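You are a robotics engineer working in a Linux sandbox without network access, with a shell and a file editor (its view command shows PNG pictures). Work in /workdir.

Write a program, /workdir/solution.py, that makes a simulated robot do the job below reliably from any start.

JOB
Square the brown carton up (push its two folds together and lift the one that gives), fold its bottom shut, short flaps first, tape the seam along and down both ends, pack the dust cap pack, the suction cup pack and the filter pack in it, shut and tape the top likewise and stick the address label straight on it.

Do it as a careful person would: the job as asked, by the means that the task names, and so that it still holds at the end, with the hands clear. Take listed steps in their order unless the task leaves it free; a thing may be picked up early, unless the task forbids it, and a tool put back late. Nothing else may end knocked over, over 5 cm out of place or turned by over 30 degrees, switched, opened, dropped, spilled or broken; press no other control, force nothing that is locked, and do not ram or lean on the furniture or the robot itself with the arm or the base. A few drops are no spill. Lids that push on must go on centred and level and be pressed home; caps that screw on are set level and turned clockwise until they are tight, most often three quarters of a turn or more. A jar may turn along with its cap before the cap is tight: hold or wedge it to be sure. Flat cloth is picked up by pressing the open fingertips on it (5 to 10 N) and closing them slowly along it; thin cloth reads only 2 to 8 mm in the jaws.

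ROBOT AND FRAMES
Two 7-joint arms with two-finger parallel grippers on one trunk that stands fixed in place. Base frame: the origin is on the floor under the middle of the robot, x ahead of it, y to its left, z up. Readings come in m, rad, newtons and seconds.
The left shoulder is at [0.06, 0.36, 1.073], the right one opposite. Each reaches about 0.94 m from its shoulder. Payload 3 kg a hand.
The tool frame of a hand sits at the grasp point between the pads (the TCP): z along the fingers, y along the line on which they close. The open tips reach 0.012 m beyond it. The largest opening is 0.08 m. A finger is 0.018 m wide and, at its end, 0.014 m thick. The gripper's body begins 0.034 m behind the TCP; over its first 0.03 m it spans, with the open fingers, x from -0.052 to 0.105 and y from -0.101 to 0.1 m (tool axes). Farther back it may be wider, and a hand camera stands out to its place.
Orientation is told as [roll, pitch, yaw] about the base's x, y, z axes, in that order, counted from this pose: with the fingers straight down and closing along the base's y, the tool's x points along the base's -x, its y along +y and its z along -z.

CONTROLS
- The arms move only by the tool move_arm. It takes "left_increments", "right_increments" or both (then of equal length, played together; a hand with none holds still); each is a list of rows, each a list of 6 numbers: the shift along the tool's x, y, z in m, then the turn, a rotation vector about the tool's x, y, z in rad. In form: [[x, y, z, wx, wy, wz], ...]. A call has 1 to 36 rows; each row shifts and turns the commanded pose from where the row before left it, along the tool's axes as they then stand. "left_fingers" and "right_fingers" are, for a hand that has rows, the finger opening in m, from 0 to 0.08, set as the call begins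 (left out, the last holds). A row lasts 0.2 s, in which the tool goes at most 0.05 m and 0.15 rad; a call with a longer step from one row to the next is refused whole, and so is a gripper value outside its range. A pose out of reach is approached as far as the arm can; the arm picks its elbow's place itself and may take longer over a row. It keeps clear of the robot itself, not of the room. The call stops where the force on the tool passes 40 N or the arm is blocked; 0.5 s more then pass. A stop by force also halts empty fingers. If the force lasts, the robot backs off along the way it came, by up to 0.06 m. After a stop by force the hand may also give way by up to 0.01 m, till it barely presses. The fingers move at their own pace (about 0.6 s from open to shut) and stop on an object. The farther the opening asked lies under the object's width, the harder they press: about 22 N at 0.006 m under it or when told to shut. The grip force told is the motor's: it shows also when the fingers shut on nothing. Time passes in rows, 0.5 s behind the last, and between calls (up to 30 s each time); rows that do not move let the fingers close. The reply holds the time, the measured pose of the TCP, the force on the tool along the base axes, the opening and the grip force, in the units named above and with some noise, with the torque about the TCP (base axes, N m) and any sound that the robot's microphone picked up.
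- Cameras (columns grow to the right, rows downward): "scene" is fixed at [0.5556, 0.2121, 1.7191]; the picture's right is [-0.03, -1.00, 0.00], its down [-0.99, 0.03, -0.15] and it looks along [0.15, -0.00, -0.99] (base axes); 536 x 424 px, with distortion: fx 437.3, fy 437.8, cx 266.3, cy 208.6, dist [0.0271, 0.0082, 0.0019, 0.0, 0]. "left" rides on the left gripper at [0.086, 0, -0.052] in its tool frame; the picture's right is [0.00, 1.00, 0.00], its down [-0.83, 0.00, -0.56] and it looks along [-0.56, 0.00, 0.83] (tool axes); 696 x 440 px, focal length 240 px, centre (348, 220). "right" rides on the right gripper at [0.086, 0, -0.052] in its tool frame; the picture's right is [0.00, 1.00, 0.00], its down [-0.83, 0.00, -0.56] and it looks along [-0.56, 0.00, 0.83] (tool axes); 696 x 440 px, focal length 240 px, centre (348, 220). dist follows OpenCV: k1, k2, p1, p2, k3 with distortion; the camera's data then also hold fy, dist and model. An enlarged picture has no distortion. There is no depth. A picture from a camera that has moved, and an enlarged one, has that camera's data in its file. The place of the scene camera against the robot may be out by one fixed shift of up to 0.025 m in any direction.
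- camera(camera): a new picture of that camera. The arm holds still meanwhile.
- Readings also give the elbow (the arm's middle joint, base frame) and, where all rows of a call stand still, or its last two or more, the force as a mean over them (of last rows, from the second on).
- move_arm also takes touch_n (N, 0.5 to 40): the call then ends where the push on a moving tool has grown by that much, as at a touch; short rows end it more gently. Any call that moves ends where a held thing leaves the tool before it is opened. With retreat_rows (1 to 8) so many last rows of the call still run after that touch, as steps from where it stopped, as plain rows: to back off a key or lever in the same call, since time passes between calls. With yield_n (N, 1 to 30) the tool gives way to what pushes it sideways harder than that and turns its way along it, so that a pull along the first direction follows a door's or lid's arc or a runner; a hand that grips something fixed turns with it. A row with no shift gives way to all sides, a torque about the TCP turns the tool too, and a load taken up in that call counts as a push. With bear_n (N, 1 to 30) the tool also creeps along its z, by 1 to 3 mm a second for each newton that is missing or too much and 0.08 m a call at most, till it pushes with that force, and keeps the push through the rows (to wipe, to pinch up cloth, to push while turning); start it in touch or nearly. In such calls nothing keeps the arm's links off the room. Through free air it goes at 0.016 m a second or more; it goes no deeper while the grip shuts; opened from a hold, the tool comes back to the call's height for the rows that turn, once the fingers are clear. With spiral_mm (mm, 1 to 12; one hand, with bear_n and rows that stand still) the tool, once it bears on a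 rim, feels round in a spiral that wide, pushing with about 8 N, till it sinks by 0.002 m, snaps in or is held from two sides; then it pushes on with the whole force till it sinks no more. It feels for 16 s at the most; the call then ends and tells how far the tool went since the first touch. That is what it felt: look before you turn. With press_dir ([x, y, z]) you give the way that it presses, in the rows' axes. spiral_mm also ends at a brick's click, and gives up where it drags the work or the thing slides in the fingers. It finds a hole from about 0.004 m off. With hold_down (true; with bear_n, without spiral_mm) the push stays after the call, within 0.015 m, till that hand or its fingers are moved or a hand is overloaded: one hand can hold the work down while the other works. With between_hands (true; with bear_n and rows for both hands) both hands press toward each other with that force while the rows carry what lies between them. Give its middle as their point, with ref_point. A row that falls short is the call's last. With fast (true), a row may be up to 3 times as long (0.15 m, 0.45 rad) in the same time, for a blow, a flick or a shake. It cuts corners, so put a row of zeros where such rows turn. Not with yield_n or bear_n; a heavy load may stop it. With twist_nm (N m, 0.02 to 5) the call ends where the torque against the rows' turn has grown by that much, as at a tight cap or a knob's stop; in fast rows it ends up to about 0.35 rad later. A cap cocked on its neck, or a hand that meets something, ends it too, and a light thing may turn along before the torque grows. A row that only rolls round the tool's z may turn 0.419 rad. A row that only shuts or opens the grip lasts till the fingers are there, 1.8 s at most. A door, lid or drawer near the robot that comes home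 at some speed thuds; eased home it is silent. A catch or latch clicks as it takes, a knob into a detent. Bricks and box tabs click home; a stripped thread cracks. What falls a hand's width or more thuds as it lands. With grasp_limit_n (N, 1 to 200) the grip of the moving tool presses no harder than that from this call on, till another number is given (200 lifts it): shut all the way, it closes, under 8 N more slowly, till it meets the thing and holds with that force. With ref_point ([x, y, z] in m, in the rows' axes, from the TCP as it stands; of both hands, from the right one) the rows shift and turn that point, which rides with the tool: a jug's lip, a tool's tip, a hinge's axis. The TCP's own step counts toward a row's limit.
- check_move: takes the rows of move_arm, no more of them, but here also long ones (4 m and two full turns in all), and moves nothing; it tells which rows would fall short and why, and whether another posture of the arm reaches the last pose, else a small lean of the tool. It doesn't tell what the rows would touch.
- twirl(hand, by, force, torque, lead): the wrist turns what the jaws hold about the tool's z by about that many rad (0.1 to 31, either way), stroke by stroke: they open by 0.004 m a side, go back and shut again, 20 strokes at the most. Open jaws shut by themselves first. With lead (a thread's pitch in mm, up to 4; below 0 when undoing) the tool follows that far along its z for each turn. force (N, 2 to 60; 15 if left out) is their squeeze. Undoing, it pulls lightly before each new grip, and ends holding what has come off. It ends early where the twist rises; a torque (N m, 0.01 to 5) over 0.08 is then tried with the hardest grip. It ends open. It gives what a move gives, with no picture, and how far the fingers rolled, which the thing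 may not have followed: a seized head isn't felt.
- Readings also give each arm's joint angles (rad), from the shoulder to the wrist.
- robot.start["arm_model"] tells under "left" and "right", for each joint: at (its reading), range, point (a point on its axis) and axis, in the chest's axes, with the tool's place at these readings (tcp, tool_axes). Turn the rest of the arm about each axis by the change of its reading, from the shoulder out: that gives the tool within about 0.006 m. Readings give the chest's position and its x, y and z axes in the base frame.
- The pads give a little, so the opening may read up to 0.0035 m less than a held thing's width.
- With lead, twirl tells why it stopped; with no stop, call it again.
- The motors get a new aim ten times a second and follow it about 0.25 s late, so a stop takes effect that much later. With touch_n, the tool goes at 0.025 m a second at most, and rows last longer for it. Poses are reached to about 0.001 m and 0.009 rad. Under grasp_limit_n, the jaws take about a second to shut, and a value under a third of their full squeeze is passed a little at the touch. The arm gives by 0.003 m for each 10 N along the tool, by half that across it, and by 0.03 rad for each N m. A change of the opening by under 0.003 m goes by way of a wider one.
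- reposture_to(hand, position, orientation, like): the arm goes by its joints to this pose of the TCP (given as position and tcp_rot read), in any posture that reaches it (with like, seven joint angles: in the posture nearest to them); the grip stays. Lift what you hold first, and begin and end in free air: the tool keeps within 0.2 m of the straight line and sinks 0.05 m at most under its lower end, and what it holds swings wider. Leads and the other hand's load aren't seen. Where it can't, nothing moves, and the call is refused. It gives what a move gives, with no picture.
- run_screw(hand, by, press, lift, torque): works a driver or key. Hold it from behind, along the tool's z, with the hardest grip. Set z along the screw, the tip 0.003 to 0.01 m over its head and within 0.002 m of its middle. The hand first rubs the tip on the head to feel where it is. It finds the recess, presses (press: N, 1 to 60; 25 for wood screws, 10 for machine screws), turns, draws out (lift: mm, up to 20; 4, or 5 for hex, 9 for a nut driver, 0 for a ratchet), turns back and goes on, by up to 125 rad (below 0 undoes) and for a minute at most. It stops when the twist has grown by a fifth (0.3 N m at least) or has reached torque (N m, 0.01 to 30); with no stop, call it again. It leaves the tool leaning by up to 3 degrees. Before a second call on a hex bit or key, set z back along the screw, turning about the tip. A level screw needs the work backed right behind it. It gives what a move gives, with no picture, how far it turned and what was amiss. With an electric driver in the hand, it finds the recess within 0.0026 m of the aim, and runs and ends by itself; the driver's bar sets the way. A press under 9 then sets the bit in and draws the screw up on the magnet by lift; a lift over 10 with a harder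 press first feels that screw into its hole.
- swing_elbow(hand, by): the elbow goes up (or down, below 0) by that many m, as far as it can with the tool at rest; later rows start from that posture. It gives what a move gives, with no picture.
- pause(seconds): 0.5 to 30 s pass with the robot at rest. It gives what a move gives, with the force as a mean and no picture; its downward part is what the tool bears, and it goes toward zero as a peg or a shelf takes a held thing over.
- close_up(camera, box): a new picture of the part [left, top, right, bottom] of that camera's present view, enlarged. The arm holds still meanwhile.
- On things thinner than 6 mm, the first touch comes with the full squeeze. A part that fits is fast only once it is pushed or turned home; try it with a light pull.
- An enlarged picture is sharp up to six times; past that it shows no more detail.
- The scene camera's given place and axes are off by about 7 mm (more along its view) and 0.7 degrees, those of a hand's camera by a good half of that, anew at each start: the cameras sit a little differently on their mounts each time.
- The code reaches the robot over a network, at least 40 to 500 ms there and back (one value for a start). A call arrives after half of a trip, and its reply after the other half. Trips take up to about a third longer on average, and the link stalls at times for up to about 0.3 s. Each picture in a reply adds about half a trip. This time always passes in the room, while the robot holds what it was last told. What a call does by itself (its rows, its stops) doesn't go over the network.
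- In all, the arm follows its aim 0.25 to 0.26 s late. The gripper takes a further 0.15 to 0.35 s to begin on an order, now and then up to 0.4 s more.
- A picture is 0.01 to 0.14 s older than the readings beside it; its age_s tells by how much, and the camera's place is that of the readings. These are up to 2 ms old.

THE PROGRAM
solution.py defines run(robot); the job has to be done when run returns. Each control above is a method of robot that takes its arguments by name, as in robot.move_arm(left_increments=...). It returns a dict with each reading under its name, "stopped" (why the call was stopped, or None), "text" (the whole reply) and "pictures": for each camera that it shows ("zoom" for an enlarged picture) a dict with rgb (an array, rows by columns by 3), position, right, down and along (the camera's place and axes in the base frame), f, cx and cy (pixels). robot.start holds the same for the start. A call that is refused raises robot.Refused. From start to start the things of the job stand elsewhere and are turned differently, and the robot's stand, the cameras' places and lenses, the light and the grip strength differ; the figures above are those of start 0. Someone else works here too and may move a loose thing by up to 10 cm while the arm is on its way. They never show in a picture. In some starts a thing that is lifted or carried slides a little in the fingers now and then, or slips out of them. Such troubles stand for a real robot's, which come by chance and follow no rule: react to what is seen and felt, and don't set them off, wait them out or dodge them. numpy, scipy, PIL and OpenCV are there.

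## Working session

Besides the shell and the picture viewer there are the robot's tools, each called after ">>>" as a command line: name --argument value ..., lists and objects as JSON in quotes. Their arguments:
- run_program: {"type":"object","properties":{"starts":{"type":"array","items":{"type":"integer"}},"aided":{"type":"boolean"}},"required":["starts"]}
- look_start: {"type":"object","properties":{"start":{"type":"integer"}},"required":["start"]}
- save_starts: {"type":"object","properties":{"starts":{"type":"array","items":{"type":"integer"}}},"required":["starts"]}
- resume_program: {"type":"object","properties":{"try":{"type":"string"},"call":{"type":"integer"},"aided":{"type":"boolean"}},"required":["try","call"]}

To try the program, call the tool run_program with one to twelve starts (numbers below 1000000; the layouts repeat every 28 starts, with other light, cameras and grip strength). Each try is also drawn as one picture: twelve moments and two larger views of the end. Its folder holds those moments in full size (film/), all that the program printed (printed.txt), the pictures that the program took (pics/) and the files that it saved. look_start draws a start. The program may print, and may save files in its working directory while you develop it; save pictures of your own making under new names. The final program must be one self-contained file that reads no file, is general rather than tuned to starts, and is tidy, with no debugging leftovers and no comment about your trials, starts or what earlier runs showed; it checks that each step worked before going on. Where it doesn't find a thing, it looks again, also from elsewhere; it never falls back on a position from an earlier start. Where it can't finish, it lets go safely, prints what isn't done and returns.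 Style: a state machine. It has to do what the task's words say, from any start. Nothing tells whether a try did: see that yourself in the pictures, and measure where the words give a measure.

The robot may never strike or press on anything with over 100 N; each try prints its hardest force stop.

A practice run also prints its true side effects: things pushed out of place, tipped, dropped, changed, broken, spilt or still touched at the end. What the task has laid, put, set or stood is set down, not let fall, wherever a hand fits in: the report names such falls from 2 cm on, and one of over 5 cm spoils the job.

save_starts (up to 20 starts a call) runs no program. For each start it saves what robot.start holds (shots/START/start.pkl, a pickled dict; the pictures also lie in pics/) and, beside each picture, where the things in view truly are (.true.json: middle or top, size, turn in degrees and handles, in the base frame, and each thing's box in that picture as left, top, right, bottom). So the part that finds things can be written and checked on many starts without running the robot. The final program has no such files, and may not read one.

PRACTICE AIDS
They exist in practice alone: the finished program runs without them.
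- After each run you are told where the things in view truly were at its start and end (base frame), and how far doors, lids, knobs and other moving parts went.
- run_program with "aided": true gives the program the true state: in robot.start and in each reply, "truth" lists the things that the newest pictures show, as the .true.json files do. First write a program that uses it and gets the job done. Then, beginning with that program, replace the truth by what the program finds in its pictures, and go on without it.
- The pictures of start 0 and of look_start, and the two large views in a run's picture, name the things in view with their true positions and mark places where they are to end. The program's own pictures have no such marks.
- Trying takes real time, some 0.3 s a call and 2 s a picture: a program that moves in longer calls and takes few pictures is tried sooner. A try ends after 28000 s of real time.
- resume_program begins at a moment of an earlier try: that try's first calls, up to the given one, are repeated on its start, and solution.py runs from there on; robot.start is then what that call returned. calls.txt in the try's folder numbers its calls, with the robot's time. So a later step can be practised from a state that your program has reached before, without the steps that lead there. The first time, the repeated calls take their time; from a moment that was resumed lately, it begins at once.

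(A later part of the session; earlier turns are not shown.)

```bash
cd /workdir; wc -l src/*; cat src/b1_things.py src/b2_edges.py
```

```text
   351 src/a0_core.py
    89 src/b1_things.py
   142 src/b2_edges.py
   214 src/b3_find.py
   131 src/b4_sight.py
   297 src/c0_moves.py
   315 src/c1_tools.py
   228 src/d0_packs.py
   345 src/e0_job.py
  2112 total


# ---------------------------------------------------------------- the things

LONG, SHORT, FLAP, CARD = 0.2235, 0.153, 0.075, 0.004
SHORT_CREASE, LONG_CREASE = 0.0445, 0.0485
FLAT = (0.37, 0.246, 0.011)
PACKS = {'dust cap pack': (0.085, 0.052, 0.04), 'suction cup pack': (0.08, 0.05, 0.036), 'filter pack': (0.09, 0.048, 0.032)}
GUN = (0.307, 0.125, 0.058)
LABEL, FEEDER = (0.114, 0.076, 0.075), (0.118, 0.12, 0.075)

# How the squared carton can stand: the size of its hull, and the middle of its walls (along from the hull's, above the table).
Stance = namedtuple('Stance', 'size offset height top')
TUBE = Stance((0.247, 0.157, 0.2275), 0.0, 0.1135, 'wall')
UPENDED = Stance((0.2275, 0.157, 0.247), 0.0, 0.1235, 'open')
UPENDED_SHUT = Stance((0.2275, 0.157, 0.174), 0.0, 0.1235, 'shut')
UPENDED_TAPED = Stance((0.2275, 0.157, 0.174), 0.0, 0.1235, 'taped')
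UPENDED_AJAR = Stance((0.2275, 0.157, 0.174), 0.0, 0.1235, 'ajar')
ON_END = Stance((0.174, 0.157, 0.2275), 0.0365, 0.1135, 'wall')
UPRIGHT = Stance((0.2275, 0.157, 0.174), 0.0, 0.0505, 'open')
UPRIGHT_WIDE = Stance((0.2275, 0.157, 0.174), 0.0, 0.0505, 'left flap out')
UPRIGHT_SHUT = Stance((0.2275, 0.157, 0.101), 0.0, 0.0505, 'shut')
UPRIGHT_TAPED = Stance((0.2275, 0.157, 0.101), 0.0, 0.0505, 'taped')
UPRIGHT_AJAR = Stance((0.2275, 0.157, 0.101), 0.0, 0.0505, 'ajar')


class Carton(Block):
    """The squared carton; its middle is that of its walls, and its long walls run along its yaw.

    Its skew is how many degrees its corners are off square."""

    def __init__(self, middle, yaw, stance, skew=0.0):
        super().__init__(middle, yaw, stance.size)
        self.stance, self.skew = stance, skew
        self.hull = Block(self.at(-stance.offset), yaw, stance.size)
        self.middle = level(middle, TABLE + stance.height)

    def as_in(self, stance):
        return Carton(self.middle, self.yaw, stance)


# How the tape gun can lie: rolled about its length, pitched nose up, and the height of its middle.
Lie = namedtuple('Lie', 'roll pitch height')
REEL, REEL_RADIUS, NOSE = (0.0345, 0.009), 0.0533, GUN[0] / 2


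def on_reel(pitch):
    return Lie(-90, pitch, REEL_RADIUS - REEL[0] * sin(pitch) + REEL[1] * cos(pitch))


ON_PLATE, UPTURNED, ON_ROLLER, ON_REEL = Lie(0, 0, 0.029), Lie(180, 1.5, 0.03), Lie(90, 6.5, 0.047), on_reel(21.5)
ON_EDGE = ON_ROLLER, ON_REEL, on_reel(42), on_reel(-47)
LIES = ON_PLATE, UPTURNED, *ON_EDGE


def lying(points, lie):
    """Points of the gun, told as it lies on its side plate, when it lies like this."""
    return (np.array(points) - ON_PLATE.height * Z) @ (rot(Y, -lie.pitch) @ rot(X, lie.roll)).T + lie.height * Z


class Gun(Block):

    def __init__(self, middle, yaw, lie=ON_PLATE):
        super().__init__(middle, yaw, GUN)
        self.lie = lie

    def handle(self, along, up=0.0):
        return level(self.middle, TABLE + 0.004 + up) + self.axes @ lying((along, -0.019, ON_PLATE.height), self.lie)


Table = namedtuple('Table', 'near right left')
TABLE_LENGTH = 1.2


class Hold:
    """How far a held thing has slid and turned from where it was meant to lie in the tool frame."""

    def __init__(self, slide=(0.0, 0.0, 0.0), turn=0.0):
        self.slide, self.angle, self.turn = vec(*slide), turn, rot(Y, turn)

    def point(self, local):
        return self.slide + self.turn @ local

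    def placed(self, point, local, R):
        return placed(point, self.point(local), R @ self.turn.T)


def corners(block):
    return block.middle + np.array([(a, b, c) for a in (-1, 1) for b in (-1, 1) for c in (-1, 1)]) * block.size / 2 @ block.axes.T


# ---------------------------------------------------------------- fitting edges to pictures

# Colours are told on a log scale: lightness, red over green, green over blue.
COLOUR_AXES = np.array([[1 / 3, 1 / 3, 1 / 3], [1.5, -1.5, 0], [0, 1.5, -1.5]], np.float32)
ANY, LIGHTER, DARKER, REDDER, YELLOWER = np.zeros(3), X, -X, Y, Z
WHITER = LIGHTER / 4 - YELLOWER / 2
CAMERA = vec(0.086, 0, -0.052)
CAMERA_AXES = np.column_stack([Y, vec(-0.827, 0, -0.5625), vec(-0.5625, 0, 0.827)])
PICTURE = vec(696, 440)
TABLE_TOP = TABLE * Z, np.eye(3)


def sample(image, pixels):
    """The image's values at these places; zero beyond its border."""
    places = pixels.reshape(-1, 1, 2).astype(np.float32)
    values = [cv2.remap(image, places[i:i + 32000], None, cv2.INTER_LINEAR) for i in range(0, len(places), 32000)]
    return np.concatenate(values).reshape(pixels.shape[:-1] + image.shape[2:])


class View:
    """A hand camera's picture."""

    def __init__(self, rgb, position, axes, focal, centre):
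        self.rgb, self.position, self.axes, self.focal, self.centre = rgb, position, axes, focal, centre
        self.colour = np.log(rgb.astype(np.float32) + 12) @ COLOUR_AXES.T
        self.open = np.ones(rgb.shape[:2], np.float32)
        self._slopes = {}

    def pixels(self, points):
        local = (points - self.position) @ self.axes
        return self.focal * local[..., :2] / np.maximum(local[..., 2:], 1e-3) + self.centre

    def hide(self, points):
        """Leaves out of account what lies behind the hull of these points."""
        points = points[(points - self.position) @ self.axes[:, 2] > 0.02]
        if len(points) > 2:
            cv2.fillConvexPoly(self.open, cv2.convexHull(self.pixels(points).astype(np.int32)), 0)
            self._slopes = {}

    def near(self, mask, pixels):
        """The same view, of which only the surroundings of the mask count."""
        view = copy.copy(self)
        view.open, view._slopes = self.open * (cv2.distanceTransform(np.uint8(~mask), cv2.DIST_L2, 3) <= pixels), {}
        return view

    def slopes(self, blur):
        """The change of colour along the rows and down the columns, scaled so that a step shows by its height."""
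        blur = 2 ** (round(2 * math.log2(max(blur, 1))) / 2)
        if blur not in self._slopes:
            smooth = cv2.GaussianBlur(self.colour, (0, 0), blur)
            self._slopes[blur] = [np.gradient(smooth, axis=axis) * self.open[..., None] * (2.5 * blur) for axis in (1, 0)]
        return self._slopes[blur]

    def contrast(self, edges, blur):
        """How clearly each edge shows when the picture is blurred by that many metres, from -1 to 1."""
        start, end, tint, face, other_face = np.moveaxis(edges, -2, 0)
        first, last, sight = self.pixels(start), self.pixels(end), self.position - start
        pixels = first[..., None, :] + (last - first)[..., None, :] * (np.arange(0.5, 6)[:, None] / 6)
        run = (last - first) / (np.linalg.norm(last - first, axis=-1, keepdims=True) + 1)
        depth = max(0.05, -np.mean(sight @ self.axes[:, 2]))
        right, below = (sample(slope, pixels).mean(axis=-2) for slope in self.slopes(blur * self.focal / depth))
        step = right * run[..., 1:] - below * run[..., :1]
        step = np.where(tint.any(axis=-1), (step * tint).sum(axis=-1), np.linalg.norm(step, axis=-1))
        return step / (abs(step) + 0.25) * (np.maximum((face * sight).sum(axis=-1), (other_face * sight).sum(axis=-1)) > 0)


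def edge(start, end, tint=ANY, faces=(Z, Z), piece=1.0):
    """A straight edge between two faces, cut into pieces. Its left side has this tint compared with its right."""
    marks = np.linspace(start, end, math.ceil(np.linalg.norm(np.subtract(end, start)) / piece) + 1)
    return np.array([(a, b, tint, *faces) for a, b in zip(marks, marks[1:])], float)


def ring(points, tint, **options):
    """The edges of a flat patch whose corners are given anticlockwise."""
    return np.vstack([edge(a, b, tint, **options) for a, b in zip(points, np.roll(points, -1, axis=0))])


def rectangle(along, across, height):
    return [(along[i], across[j], height) for i, j in ((0, 0), (1, 0), (1, 1), (0, 1))]


def box_edges(size, piece=1.0):
    half, edges = vec(*size) / 2, []
    for run, first, second in ((X, Y, Z), (Y, Z, X), (Z, X, Y)):
        for faces in ((a * first, b * second) for a in (-1, 1) for b in (-1, 1)):
            middle = (faces[0] + faces[1] + Z) * half
            edges.append(edge(middle - run * half, middle + run * half, ANY, faces, piece))
    return np.vstack(edges)


def posed(edges, places, frame=TABLE_TOP):
    """The edges in the base frame for each place (x, y, yaw) in the plane of the frame."""
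    turns = frame[1] @ Rotation.from_euler('z', places[:, 2:3], degrees=True).as_matrix()
    moved = (edges.reshape(-1, 5 * edges.shape[-3], 3) @ turns.transpose(0, 2, 1)).reshape(len(places), -1, 5, 3)
    moved[:, :, :2] += (frame[0] + places[:, :2] @ frame[1].T[:2])[:, None, None]
    moved[:, :, 2] = edges[..., 2, :]
    return moved


def grid(middle, spans, steps):
    ranges = [m + step * np.arange(-round(span / step), round(span / step) + 1) for m, span, step in zip(middle, spans, steps)]
    return np.stack(np.meshgrid(*ranges), axis=-1).reshape(-1, len(ranges))


def rate(views, edges_at, places, blur):
    """The mean contrast of the edges at each of the places."""
    batches = map(edges_at, np.array_split(places, len(places) // 1000 + 1))
    return np.concatenate([np.mean([view.contrast(edges, blur).mean(axis=1) for view in views], axis=0) for edges in batches])


def candidates(views, edges_at, middle, spans, steps, count=12):
    """The best places of a grid that lie apart from each other."""
    places, best = grid(middle, spans, steps), []
    scores = rate(views, edges_at, places, 0.55 * steps[0])
    for _ in range(count):
        best.append(places[scores.argmax()])
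        scores[(abs(places - best[-1]) < 1.5 * vec(*steps)).all(axis=1)] = -1
    return np.array(best)


def refine(views, edges_at, places, steps, least_blur=0.0):
    """Climbs from these places in ever finer steps; returns the best place and its mean contrast."""
    steps = vec(*steps)
    while steps[0] > 0.0003:
        steps = steps / 1.6
        for _ in range(2):
            tried = places[:, None] + grid(0 * steps, steps, steps)
            blur = max(least_blur, 0.8 * steps[0])
            scores = rate(views, edges_at, tried.reshape(-1, len(steps)), blur).reshape(len(places), -1)
            places, scores = tried[np.arange(len(places)), scores.argmax(axis=1)], scores.max(axis=1)
        places = places[np.argsort(-scores)[:max(3, len(places) // 2)]]
    return places[0], scores.max()


def locate(views, edges, middle, spans, steps, least_blur=0.0, frame=TABLE_TOP):
    """The place (x, y, yaw) within the spans at which the edges fit best, and their mean contrast there."""
    def edges_at(places):
        return posed(edges, places, frame)

    return refine(views, edges_at, candidates(views, edges_at, middle, spans, steps), steps, least_blur)
```

```bash
cd /workdir; cat src/b3_find.py
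```

```text
# ---------------------------------------------------------------- finding things in pictures

def groove(start, end, width):
    aside = np.cross(Z, unit(np.subtract(end, start))) * width / 2
    return np.vstack([edge(start - aside, end - aside, DARKER, piece=0.12), edge(start + aside, end + aside, LIGHTER, piece=0.12)])


def disc(x, y, height, radius, tint):
    """Short tangents all round a disc."""
    return np.vstack([edge(*[vec(x, y, height) + radius * heading(angle + aside) for aside in (-12, 12)], tint)
                      for angle in range(0, 360, 45)])


def standing_gun(lie):
    """The edges of a gun that stands on edge: its handle's axis, the rim of its plate, its reel and the tape that runs to its roller."""
    def line(first, last, height, tint, piece=1.0):
        return edge(*lying([(*first, height), (*last, height)], lie)[::-up], tint, piece=piece)

    def band(first, last, width, tint, piece=1.0):
        return [line(first, last, ON_PLATE.height - width / 2, tint, piece), line(last, first, ON_PLATE.height + width / 2, tint, piece)]

    up = round(sin(lie.roll))
    rim = ((-0.04, -0.034), (0.14, -0.052)) if up < 0 else ((-0.04, 0.021), (0.066, 0.023))
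    reel = [REEL + 0.051 * vec(sin(angle), up * cos(angle)) for angle in lie.pitch / 2 + vec(-22, 37)]
    return np.vstack([*band((-0.1525, -0.019), (-0.03, -0.019), 0, REDDER, 0.032), line(*rim, -0.001, -YELLOWER, 0.1),
                      *band(*reel, 0.05, YELLOWER), *band((0.105, -0.005), (0.145, -0.05), 0.05, YELLOWER)])


class RoundHandle(namedtuple('RoundHandle', 'view')):
    """A view in which the first eight edges, which lie on the axis of the gun's handle, count where its outline shows."""

    def contrast(self, edges, blur):
        edges = edges.copy()
        axis = edges[:, :8, :2]
        aside = np.cross(axis[:, :, 1] - axis[:, :, 0], self.view.position - axis[:, :, 0])[:, :, None]
        axis += 0.0165 * aside / np.linalg.norm(aside, axis=-1, keepdims=True)
        return self.view.contrast(edges, blur)


PAD_LINES = (((0.009, 0.0404, 0.0095), (0.009, 0.0496, 0.0095), (0.009, 0.0496, -0.0054)),
             ((0.009, 0.0489, -0.0054), (-0.009, 0.0489, -0.0054), (-0.009, 0.0404, -0.0054), (-0.009, 0.0404, 0.0006)))
PAD_EDGES = np.vstack([edge(vec(*a) * (1, side, 1), vec(*b) * (1, side, 1), side * LIGHTER, (-Z, -Z))
                       for side in (-1, 1) for line in PAD_LINES for a, b in zip(line, line[1:])])
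SLIT_EDGES = np.vstack([groove(vec(-0.0355, side * 0.047, 0.009), vec(-0.0355, side * 0.122, 0.009), 0.0055) for side in (-1, 1)])
FLAT_EDGES = np.vstack([SLIT_EDGES, SLIT_EDGES, ring(rectangle((-0.184, 0.184), (-0.123, 0.123), 0.009), ANY, piece=0.13)]
                       + [groove(vec(a, side * crease, 0.009), vec(b, side * crease, 0.009), 0.006) for side in (-1, 1)
                          for a, b, crease in ((-0.18, -0.04, SHORT_CREASE), (-0.03, 0.18, LONG_CREASE))])
PLATE = ((-0.043, -0.021, 0.057), (0.066, -0.023, 0.061), (0.146, 0.05, 0.063), (-0.043, 0.034, 0.057))
GUN_EDGES = {ON_PLATE: np.vstack([ring(rectangle((-0.1525, -0.0215), (-0.0295, -0.0085), 0.037), REDDER, piece=0.045),
                                  disc(*REEL, 0.057, 0.037, (REDDER - YELLOWER) / 2)]),
             UPTURNED: np.vstack([ring(rectangle((-0.1535, -0.045), (0.008, 0.029), 0.033), REDDER, piece=0.045),
                                  ring(PLATE, -YELLOWER, piece=0.07)]),
             **{lie: standing_gun(lie) for lie in ON_EDGE}}
HELD_LABEL_EDGES = ring([(0.038, 0, 0.106), (-0.038, 0, 0.106), (-0.038, 0, -0.008), (0.038, 0, -0.008)], LIGHTER / 2,
                        piece=0.04, faces=(Y, -Y))
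HANDLE_WIDTH, HANDLE_RIM, HANDLE_END = 0.022, -0.0068, vec(-0.0147, 0, -0.0118)
BESIDE_TAPE = np.linspace(0.036, 0.055, 9)
TABLE_EDGES = np.vstack([edge(0.9 * Y, 0 * Y, YELLOWER, piece=0.1), edge(0 * X, 0.4 * X, YELLOWER, piece=0.1)])


def mount_error(view, pose):
    """How the camera sits off its stated place, told by the open fingers' pads: shift in the tool frame, and roll."""
    def edges_at(errors):
        turns = Rotation.from_rotvec(-np.radians(errors[:, 3:]) * CAMERA_AXES[:, 2]).as_matrix()
        edges = np.repeat(PAD_EDGES[None], len(errors), axis=0)
        ends = (PAD_EDGES[:, :2] - CAMERA - errors[:, None, None, :3]) @ turns.transpose(0, 2, 1)[:, None] + CAMERA
        edges[:, :, :2], edges[:, :, 3:] = pose[0] + ends @ pose[1].T, -pose[1][:, 2]
        return edges

    steps = (0.0015, 0.0015, 0.0015, 1)
    error, contrast = refine([view], edges_at, candidates([view], edges_at, np.zeros(4), (0.014, 0.011, 0.015, 0), steps, 6), steps)
    return error if contrast > 0.45 else None


def flat_in(views, guess, spans):
    steps = (0.006, 0.006, 3)
    places = candidates(views, lambda places: posed(SLIT_EDGES, places), (*guess.middle[:2], guess.yaw), spans, steps, 40)
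    place, contrast = refine(views, lambda places: posed(FLAT_EDGES, places), places, steps, 0.0012 * len(views))
    return Block(place, place[2], FLAT), contrast


def gun_in(views, guess, spans, lies=()):
    fits = [(*locate([RoundHandle(view) for view in views] if lie in ON_EDGE else views, GUN_EDGES[lie],
                     (*guess.middle[:2], guess.yaw), spans, (0.01, 0.01, 6)), lie) for lie in lies or [guess.lie]]
    place, contrast, lie = max(fits, key=lambda fit: fit[1])
    return Gun(place, place[2], lie), contrast


def label_in(views, guess, spans, tint=LIGHTER / 4):
    """The label, lying level at the height of the guess; the tint sets it off from what it lies on."""
    edges = ring(rectangle((-0.0575, 0.0575), (-0.0385, 0.0385), guess.size[2]), tint)
    place, contrast = locate(views, edges, (*guess.middle[:2], guess.yaw), spans, (0.009, 0.009, 8))
    return Block(place, place[2], guess.size), contrast


def carton_edges(stance):
    edges = box_edges(stance.size - (vec(0.004, 0.001, 0) if stance.top == 'wall' else vec(0.007, 0.001, 0)), 0.12)
    edges[:, :2] -= stance.offset * X
    crease = stance.height + LONG_CREASE
    if stance.top == 'shut':
        edges = np.vstack([edges] + 2 * [groove(vec(-0.105, 0, stance.size[2]), vec(0.105, 0, stance.size[2]), 0.003)])
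    if stance.top == 'taped':
        edges = np.vstack([edges] + [edge(*[vec(side * end, side * 0.024, stance.size[2]) for end in (0.105, -0.105)], YELLOWER / 2, piece=0.12)
                                     for side in (-1, 1)])
    if stance.top == 'ajar':
        for side in (-1, 1):
            hinge, tip = vec(0, side * SHORT / 2, crease), vec(0, side * (SHORT / 2 - FLAP * sin(45)), crease + FLAP * cos(45))
            rim = [hinge - 0.11 * X, tip - 0.11 * X, tip + 0.11 * X, hinge + 0.11 * X]
            edges = np.vstack([edges] + [edge(a, b, piece=0.12) for a, b in zip(rim, rim[1:])])
    if stance.top == 'left flap out':
        edges = np.vstack([edges[edges[:, :2, 1].min(axis=1) < 0.07],
                           edge(vec(-0.105, SHORT / 2, crease), vec(0.105, SHORT / 2, crease), piece=0.12)])
    return edges


def carton_in(views, guess, spans):
    edges, height = carton_edges(guess.stance), guess.stance.height

    def edges_at(places):
        slant = np.outer(Z, Y) if guess.stance.top == 'wall' else np.outer(Y, X)
        skewed = np.repeat(edges[None], len(places), axis=0)
        skewed[:, :, :2] += (edges[:, :2] - height * Z) @ slant * np.radians(places[:, 3, None, None, None])
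        return posed(skewed, places)

    places = candidates(views, edges_at, (*guess.middle[:2], guess.yaw, 0), (*spans, 0), (0.01, 0.01, 5, 1), 8)
    place, contrast = refine(views, edges_at, places, (0.01, 0.01, 5, 3), 0.0018)
    return Carton(place, place[2], guess.stance, place[3]), contrast


def likeness(name, colour):
    """How far each colour, told against the table's, is that of this pack: 0 to 1."""
    red, yellow = colour[..., 1], colour[..., 2]
    margin = {'dust cap pack': np.minimum(red - 1.5 * yellow - 0.35, red + 0.1),
              'suction cup pack': np.minimum(red - 0.15, yellow - 0.1),
              'filter pack': -red - yellow - 0.85}[name]
    return np.clip(margin / 0.3, 0, 1)


class Patch(namedtuple('Patch', 'view mask')):
    """A view in which a box's outline counts against it where the box's colour, given by the mask, goes on beyond it."""

    def contrast(self, edges, blur):
        start, end, _, face, other_face = np.moveaxis(edges, -2, 0)
        sight = self.view.position - start
        outline = (face * sight).sum(axis=-1) * (other_face * sight).sum(axis=-1) < 0
        beyond = np.linspace(start, end, 5)[1:-1] + (0.004 + blur) * (face + other_face)
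        return self.view.contrast(edges, blur) - outline * sample(self.mask, self.view.pixels(beyond)).mean(axis=0)


def pack_in(views, name, area, shapes):
    """The pack, lying in one of these shapes, where its colour is densest in the area (low x, y, high x, y)."""
    points = np.stack(np.meshgrid(*[np.arange(area[i], area[i + 2], 0.005) for i in (0, 1)], [TABLE + 0.025]), axis=-1)[:, :, 0]
    patches = [Patch(view, likeness(name, view.colour) * view.open) for view in views]
    votes = np.mean([sample(mask, view.pixels(points)) for view, mask in patches], axis=0)
    votes = cv2.GaussianBlur(votes, (0, 0), 4, borderType=cv2.BORDER_CONSTANT)
    x, y, _ = points.reshape(-1, 3)[votes.argmax()]
    views = [Patch(view.near(mask > 0.5, 0.02 * view.focal / np.linalg.norm(view.position - (x, y, TABLE))), mask) for view, mask in patches]
    fits = [(*locate(views, box_edges(shape), (x, y, 0), (0.04, 0.04, 90), (0.004, 0.004, 6), 0.0005 * len(views)), shape) for shape in shapes]
    place, contrast, shape = max(fits, key=lambda fit: fit[1])
    return Block(place, place[2], shape), contrast, votes.max()


def hold_in(view, pose, edges, spans):
    """How a held thing lies between the fingers, from its edges as they lie in the tool frame when it has not moved."""
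    edges = edges.copy()
    edges[:, [0, 1, 3, 4]] = edges[:, [0, 1, 3, 4]][..., [2, 0, 1]]
    (z, x, angle), contrast = locate([view], edges, (0, 0, 0), spans, (0.002, 0.002, 2), frame=(pose[0], pose[1][:, [2, 0, 1]]))
    return Hold((x, 0, z), angle), contrast


def tape_shows(views, point, across):
    """Whether the tape covers this point of a face: it is yellower than the card on both sides of it, or it gleams."""
    def colour(view, offsets):
        return np.median(sample(view.colour, view.pixels(point + np.outer(offsets, across))), axis=0)

    steps = [colour(view, np.linspace(-0.014, 0.014, 15)) - (colour(view, -BESIDE_TAPE) + colour(view, BESIDE_TAPE)) / 2 for view in views]
    return any(step[2] > 0.15 or step[0] > 0.25 for step in steps)


def handle_in(view, pose):
    """How the tape gun lies in the fingers: the nearer its red handle is to the camera, the wider it looks.

    A gun that has swung far comes to rest with its handle against the camera."""
    _, patches = cv2.connectedComponents(np.uint8(likeness('dust cap pack', view.colour) > 0.5))
    middle = patches[100:300, 330:366]
    if np.mean(middle > 0) < 0.5:
        return None
    handle = patches == np.bincount(middle[middle > 0]).argmax()
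    if handle[:280].sum(axis=1).max() > 280:
        return Hold(turn=20)
    change = np.linalg.norm(np.gradient(cv2.blur(view.rgb.astype(np.float32), (1, 7)), axis=1), axis=2) ** 2

    def border(row, column):
        columns = np.arange(column - 4, column + 5).clip(0, change.shape[1] - 1)
        return np.average(columns, weights=change[row, columns] + 1e-6)

    def ray(column, row):
        return pose[1].T @ view.axes @ vec(*(vec(column, row) - view.centre) / view.focal, 1)

    camera, points = pose[1].T @ (view.position - pose[0]), []
    for row in np.flatnonzero(handle[:280].any(axis=1))[5::5]:
        left, right = (border(row, column) for column in np.flatnonzero(handle[row])[[0, -1]])
        points.append(camera + ray((left + right) / 2, row) * view.focal * HANDLE_WIDTH / max(right - left, 1))
    x, _, z = np.transpose(points)
    slope = theilslopes(z, x)[0]
    height = np.median(z - slope * x) - HANDLE_RIM
    column = round((left + right) / 2)
    blue = np.log(view.rgb[300:412, column - 10:column + 11, 2].mean(axis=1) + 12)
    end = ray(column, 302 + (blue[:-4] - blue[4:]).argmax())
    end = camera + end * (height + HANDLE_END[2] + slope * camera[0] - camera[2]) / (end[2] - slope * end[0])
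    angle = -math.degrees(math.atan(slope))
    return Hold((end - rot(Y, angle) @ HANDLE_END) * (1, 0, 1), angle)
```

```bash
cd /workdir; cat src/e0_job.py
```

```text
# ---------------------------------------------------------------- the job

WORK_YAW = 32
STEPS = ('square the carton', 'shut and tape the bottom', 'pack the three packs', 'shut and tape the top', 'stick the label on')

# The stances while the bottom or the top is being shut, and the angle at which the left long flap then starts.
End = namedtuple('End', 'open ajar shut taped left_angle')
BOTTOM = End(UPENDED, UPENDED_AJAR, UPENDED_SHUT, UPENDED_TAPED, 0)
TOP = End(UPRIGHT_WIDE, UPRIGHT_AJAR, UPRIGHT_SHUT, UPRIGHT_TAPED, -48)

# The state in which to go on after a setback, where it is not the same again.
AFTER_SETBACK = {'square_carton': 'check_square', 'check_square': 'align_carton', 'fold_right': 'fold_short',
                 'fold_left': 'shut_again', 'tape': 'check_tape', 'return_gun': 'check_tape', 'tidy_gun': 'take_label_off',
                 'take_label_off': 'stick_label', 'stick_label': 'check_label'}


class Job(Packing):
    """A state machine: each state is a method that does one step, checks it and returns the name of the next."""

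    def __init__(self, robot):
        super().__init__(robot)
        self.done, self.spot, self.end, self.tapings = [], None, BOTTOM, Counter()
        self.gun_home, self.gun_in_hand, self.gun_fell, self.gun_lies = None, False, False, None

    def run(self):
        state, visits, setbacks = 'survey', Counter(), Counter()
        while state:
            try:
                visits[state] += 1
                require(visits[state] < (30 if state in ('align_carton', 'clear_packs', 'pack') else 10), 'it gets no further')
                state = getattr(self, state)()
            except Trouble as trouble:
                print(f'{state}: {trouble}')
                setbacks[state] += 1
                going_on = setbacks[state] < 5
                recovered = self.recover(['left'] if going_on and state == 'fetch_gun' else HANDS)
                state = AFTER_SETBACK.get(state, state) if going_on and recovered else None
        if set(STEPS) - set(self.done):
            print('Not done:', ', '.join(step for step in STEPS if step not in self.done))

    def recover(self, hands):
        """Puts down what is held, lifts these hands clear and looks for what was lost; tells whether the job can go on."""
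        for attempt in range(6):
            try:
                self.let_go(hands)
                if self.carried:
                    self.find_lost_pack(self.carried[0])
                if self.gun_fell and attempt < 3:
                    self.right_fallen_gun()
                return True
            except Trouble as trouble:
                print(f'recovering: {trouble}')
        return False

    def let_go(self, hands):
        if self.gun_in_hand:
            self.call('pause', seconds=1)
            self.gun_fell = not self.holds_gun()
            if not self.gun_fell:
                self.shift('left', max(0.02, 1.02 - self.point('left', ROLLER)[2]) * Z, step=0.02, slack=0.05)
                self.gun = self.put_gun_down(self.gun_home)
            self.gun_in_hand = False
        if self.carried and self.holds_pack():
            self.set_down(self.packs[self.carried[0]])
        for hand in hands:
            p, R = self.pose(hand)
            if p[2] < ABOVE_ALL - 0.01:
                back = p - 0.025 * R[:, 2]
                self.go(hand, within_reach(hand, back, R), within_reach(hand, back + 0.02 * Z, R), step=0.005, slack=0.03,
                        fingers=min(0.08, self.gap(hand) + 0.012))
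        for hand in sorted(hands, key=lambda hand: -self.pose(hand)[0][2]):
            self.ease(hand)

    def find_lost_pack(self, name):
        if self.carton and self.packs_in_carton(name):
            self.packed[name] = self.packs.pop(name)
        else:
            self.packs[name] = self.search_pack(name, shapes(name))
        self.carried = None

    def right_fallen_gun(self):
        """Lays the gun so that it can be taken up again. If it is not on the table any more, the job goes on without it."""
        self.gun_fell = False
        self.gun = self.search_gun()
        self.gun_fell = True
        for _ in range(3):
            if hemmed_in(self.gun, self.carton):
                self.gun = self.draw_gun_from(self.gun, self.carton)
        self.slide_gun_to(drawn_near(self.gun_home))
        self.gun_fell = False

    # ------------------------------------------------------------ parts of several states

    def bring(self, spot, yaw):
        """Looks for the carton and sets it on the spot, if it is not there."""
        for _ in range(3):
            self.carton = self.find_carton(self.carton)
            goal = Carton(spot, yaw, self.carton.stance)
            if apart(self.carton, goal) < 0.02 and abs(self.carton.yaw - yaw) < 5:
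                return
            low = self.carton.middle[2] < TABLE + 0.1
            self.carry(self.carton, goal, 0, (-0.03, 0.038 if low else 0))
            self.carton = goal
        raise Trouble('the carton does not stay on its spot')

    def slide_gun_to(self, goal):
        """Brings the gun to the goal, lying on its plate. An upturned one is turned over where the wrist has room for that."""
        for _ in range(8):
            lie = self.gun.lie
            aim = Gun(self.spot + vec(0.05, 0.36, 0), wrap(65, self.gun.yaw, 180)) if lie is UPTURNED else goal
            if lie in ON_EDGE or apart(self.gun, aim) > 0.02 or abs(wrap(self.gun.yaw - aim.yaw)) > 10:
                self.gun = self.slide_gun(self.gun, aim)
            elif lie is UPTURNED:
                self.gun = self.turn_gun_over(self.gun)
            else:
                return
        raise Trouble('the tape gun does not stay in its place')

    def tip(self, stance, grip=(0, 0)):
        goal = Carton(self.spot, 0, stance)
        self.carry(self.carton, goal, 90, grip)
        self.carton = goal

    def label_place(self):
        return Block(self.carton.at(-0.007, LABEL_SIDE), self.carton.yaw, (*LABEL[:2], UPRIGHT_SHUT.size[2] + 0.001))

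    def packs_in_carton(self, name):
        """Whether the pack's colour shows on the carton's floor."""
        self.travel({'left': (level(self.carton.at(0, 0.12), 1.07), side_axes('left', self.carton.across, -Z, 90))}, fingers=0.08)
        view = self.view('left')
        floor = grid((0, 0, 0), (0.09, 0.05, 0), (0.004, 0.004, 1)) @ self.carton.axes.T + self.carton.middle
        colours = sample(view.colour, view.pixels(floor))
        return np.mean(likeness(name, colours) * (colours[:, 0] > 4)) > 0.01

    # ------------------------------------------------------------ states

    def survey(self):
        self.overview(OVERVIEWS[0])
        for hand in HANDS:
            self.calibrate(hand)
        views = self.overview(OVERVIEWS[0])
        self.find_table(views)
        near, right, left = self.table
        self.spot = vec(near + 0.095, 0.19 - 0.8 * max(0, near - 0.53), 0)
        middle = vec(near + 0.22, (right + left) / 2, 0)
        self.flat = self.search('flat carton', lambda views: flat_in(views, Block(middle - 0.07 * X - 0.1 * Y, -90, FLAT), (0.15, 0.24, 60)),
                                0.14, seen=views)
        self.gun = self.search('tape gun', lambda views: gun_in(views[:1], Gun(middle + 0.25 * Y, 0), (0.18, 0.27, 60)),
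                               0.35, seen=views)
        self.label = self.search('label', lambda views: label_in(views[1:], Block(middle - 0.35 * Y, 0, LABEL), (0.18, 0.27, 56)),
                                 0.3, seen=views)
        views = views[1:] + self.overview(OVERVIEWS[1])
        self.packs = {name: self.search_pack(name, [size], views) for name, size in PACKS.items()}
        return 'align_carton'

    def align_carton(self):
        """Slides the flat carton to where both hands reach its folds; packs on that way are moved first."""
        self.carton = None
        goal = Block(self.spot + vec(0.005, 0.1, 0), -90, FLAT)
        way = sliding_way(self.flat, goal, self.fixtures(), self.packs.values())
        blocking = [name for name, pack in self.packs.items() if min(place.gap_to(pack) for place in way[1:]) < 0.005]
        if blocking and self.improve(blocking, True):
            return 'align_carton'
        self.withdraw('right')
        self.flat = self.find_flat(self.flat)
        if apart(self.flat, goal) < 0.012 and abs(self.flat.yaw - goal.yaw) < 4:
            return 'clear_packs'
        if apart(self.flat, way[0]) < 0.012:
            self.drag(sliding_way(self.flat, goal, self.fixtures(), self.packs.values()))
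            self.flat = self.find_flat(goal)
        return 'align_carton'

    def clear_packs(self):
        waiting = [name for name, pack in self.packs.items() if self.in_the_way(pack)]
        if waiting:
            require(self.improve(waiting, True), f'the {waiting[0]} cannot be moved out of the way')
            return 'clear_packs'
        self.withdraw('right')
        before, self.flat = self.flat, self.find_flat(self.flat)
        return 'square_carton' if apart(before, self.flat) < 0.01 else 'align_carton'

    def square_carton(self):
        self.push_open(self.flat)
        self.bend_walls(self.flat, 132)
        return 'check_square'

    def check_square(self):
        self.carton = self.find_carton(Carton(self.flat.at(0.095), self.flat.yaw + 90, TUBE))
        require(abs(self.carton.skew) < 12, 'the carton does not stay square')
        self.done.append(STEPS[0])
        return 'upend_carton'

    def upend_carton(self):
        self.tip(UPENDED)
        return 'fold_short'

    def fold_short(self):
        self.carton = self.carton.as_in(self.end.open)
        self.bring(self.spot, WORK_YAW)
        self.fold_short_flaps(self.carton)
        self.carton = self.find_carton(self.carton)
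        self.cover_short_flaps(self.carton)
        return 'fold_right'

    def fold_right(self):
        self.shut_right_flap(self.carton, self.end.left_angle)
        return 'fold_left'

    def fold_left(self):
        self.carton = self.carton.as_in(self.end.shut)
        self.shut_left_flap(self.carton, self.end.left_angle)
        return 'fetch_gun'

    def shut_again(self):
        """Sets the right hand to long flaps that have sprung up part of the way; if they are upright, all is folded anew."""
        self.carton = self.find_carton(self.carton, stances=self.end[:4])
        if self.carton.stance is self.end.open:
            return 'fold_short'
        self.bring(self.spot, WORK_YAW)
        self.take_seam_posture(self.carton)
        self.go('right', *[within_reach('right', *on_long_flap('right', self.carton, 30, reach, 0.02, 50)) for reach in (0.13, FLAP)],
                *folding_right_flap(self.carton, 29, COVERED))
        return 'fold_right'

    def fetch_gun(self):
        """Brings the gun upright beside the carton, while the right hand keeps the seam shut."""
        self.shift('right', 0 * Z, hold=3, bear_n=13, press=-Z, hold_down=True)
        self.carton = self.find_carton(self.carton, ['left'])
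        before, self.gun = self.gun, self.find_gun(self.gun)
        if self.gun_home is None or apart(before, self.gun) > 0.03:
            self.gun_home = self.gun
        if apart(self.gun, drawn_near(self.gun)) > 0.006:
            self.gun = self.slide_gun(self.gun, drawn_near(self.gun))
        self.grip_gun(gun_grasp(self.gun))
        self.gun_in_hand = True
        self.raise_gun(self.gun, self.carton)
        hold = self.gun_hold()
        turned, slid = abs(hold.angle - GUN_HOLD.angle), np.linalg.norm(hold.slide)
        require(turned < 9 and slid < 0.012, 'the tape gun has slipped in the fingers')
        self.gun_lies = GUN_HOLD if turned < 1.5 and slid < 0.003 else hold
        return 'tape'

    def tape(self):
        self.tapings[self.end] += 1
        self.lay_tape(self.carton, self.gun_lies)
        return 'return_gun'

    def return_gun(self):
        self.gun = self.put_gun_down(self.gun_home)
        self.gun_in_hand = False
        return 'check_tape'

    def check_tape(self):
        self.carton = self.find_carton(self.carton, stances=self.end[:4])
        missing = self.missing_tape(self.carton)
        if missing and self.tapings[self.end] < 3:
            return 'shut_again'
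        self.carton = self.carton.as_in(self.end.taped)
        if missing:
            print(f'No tape shows on the {missing}')
        else:
            self.done.append(STEPS[1] if self.end is BOTTOM else STEPS[3])
        return 'turn_on_end' if self.end is BOTTOM else 'tidy_gun'

    def tidy_gun(self):
        """Slides the gun back to where it lay at first, if it could not be laid down there."""
        self.gun = self.find_gun(self.gun)
        self.slide_gun_to(self.gun_home)
        return 'take_label_off'

    def turn_on_end(self):
        self.bring(self.spot, 0)
        self.tip(ON_END)
        return 'turn_upright'

    def turn_upright(self):
        self.carton = self.find_carton(self.carton)
        self.tip(UPRIGHT, (-0.036, 0))
        self.end = TOP
        return 'make_room'

    def make_room(self):
        self.bring(self.spot, WORK_YAW)
        self.open_left_flap(self.carton)
        self.carton = self.carton.as_in(UPRIGHT_WIDE)
        return 'pack'

    def pack(self):
        if not self.packs:
            self.done.append(STEPS[2])
            return 'fold_short'
        self.carton = self.find_carton(self.carton)
        name = next(iter(self.packs))
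        grasp = self.packing_grasp(name, self.packs[name])
        if grasp is None:
            require(self.improve([name], False), f'the {name} cannot be reached')
        elif self.hover(name, 'left', grasp.aimed(self.packs[name])):
            self.lift(name, grasp)
            _, along, roll = PLACES[name]
            below = self.packed['suction cup pack'].size[2] if name == 'filter pack' else 0
            self.lower_into(self.carton, along, roll, TABLE + 0.009 + below + self.packs[name].size[2] + 0.0003 * roll)
            require(self.packs_in_carton(name), f'the {name} does not show in the carton')
            self.packed[name], self.carried = self.packs.pop(name), None
        return 'pack'

    def take_label_off(self):
        hand = np.vstack([hand_points(label_grasp(self.label, back), 0.056) for back in (0, 0.04)])
        spots = [self.spot + shift * Y for shift in np.arange(0, 0.1, 0.02)]
        self.bring(max(spots, key=lambda spot: min(0.025, Carton(spot, WORK_YAW, UPRIGHT_SHUT).hull.distance(hand))), WORK_YAW)
        self.withdraw('left')
        self.label = self.find_label(self.label)
        self.take_label(self.label)
        return 'stick_label'

    def stick_label(self):
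        self.grip('right', 0.0)
        hold = self.label_hold(self.carton)
        if hold is None:
            return 'take_label_off'
        self.lay_label(self.carton, hold)
        return 'check_label'

    def check_label(self):
        self.carton = self.find_carton(self.carton)
        label, contrast = label_in(self.look_at(self.carton), self.label_place(), (0.06, 0.04, 24), WHITER)
        if contrast < 0.22:
            return 'stick_label'
        self.withdraw('right')
        self.press_label(label)
        self.carton = self.find_carton(self.carton)
        label, contrast = label_in(self.look_at(self.carton), label, (0.02, 0.02, 8), WHITER)
        require(contrast > 0.25, 'the label has come off')
        if abs(label.yaw - self.carton.yaw) < 5:
            self.done.append(STEPS[4])
        return 'finish'

    def finish(self):
        self.withdraw(*HANDS)
        return None


def run(robot):
    Job(robot).run()
```

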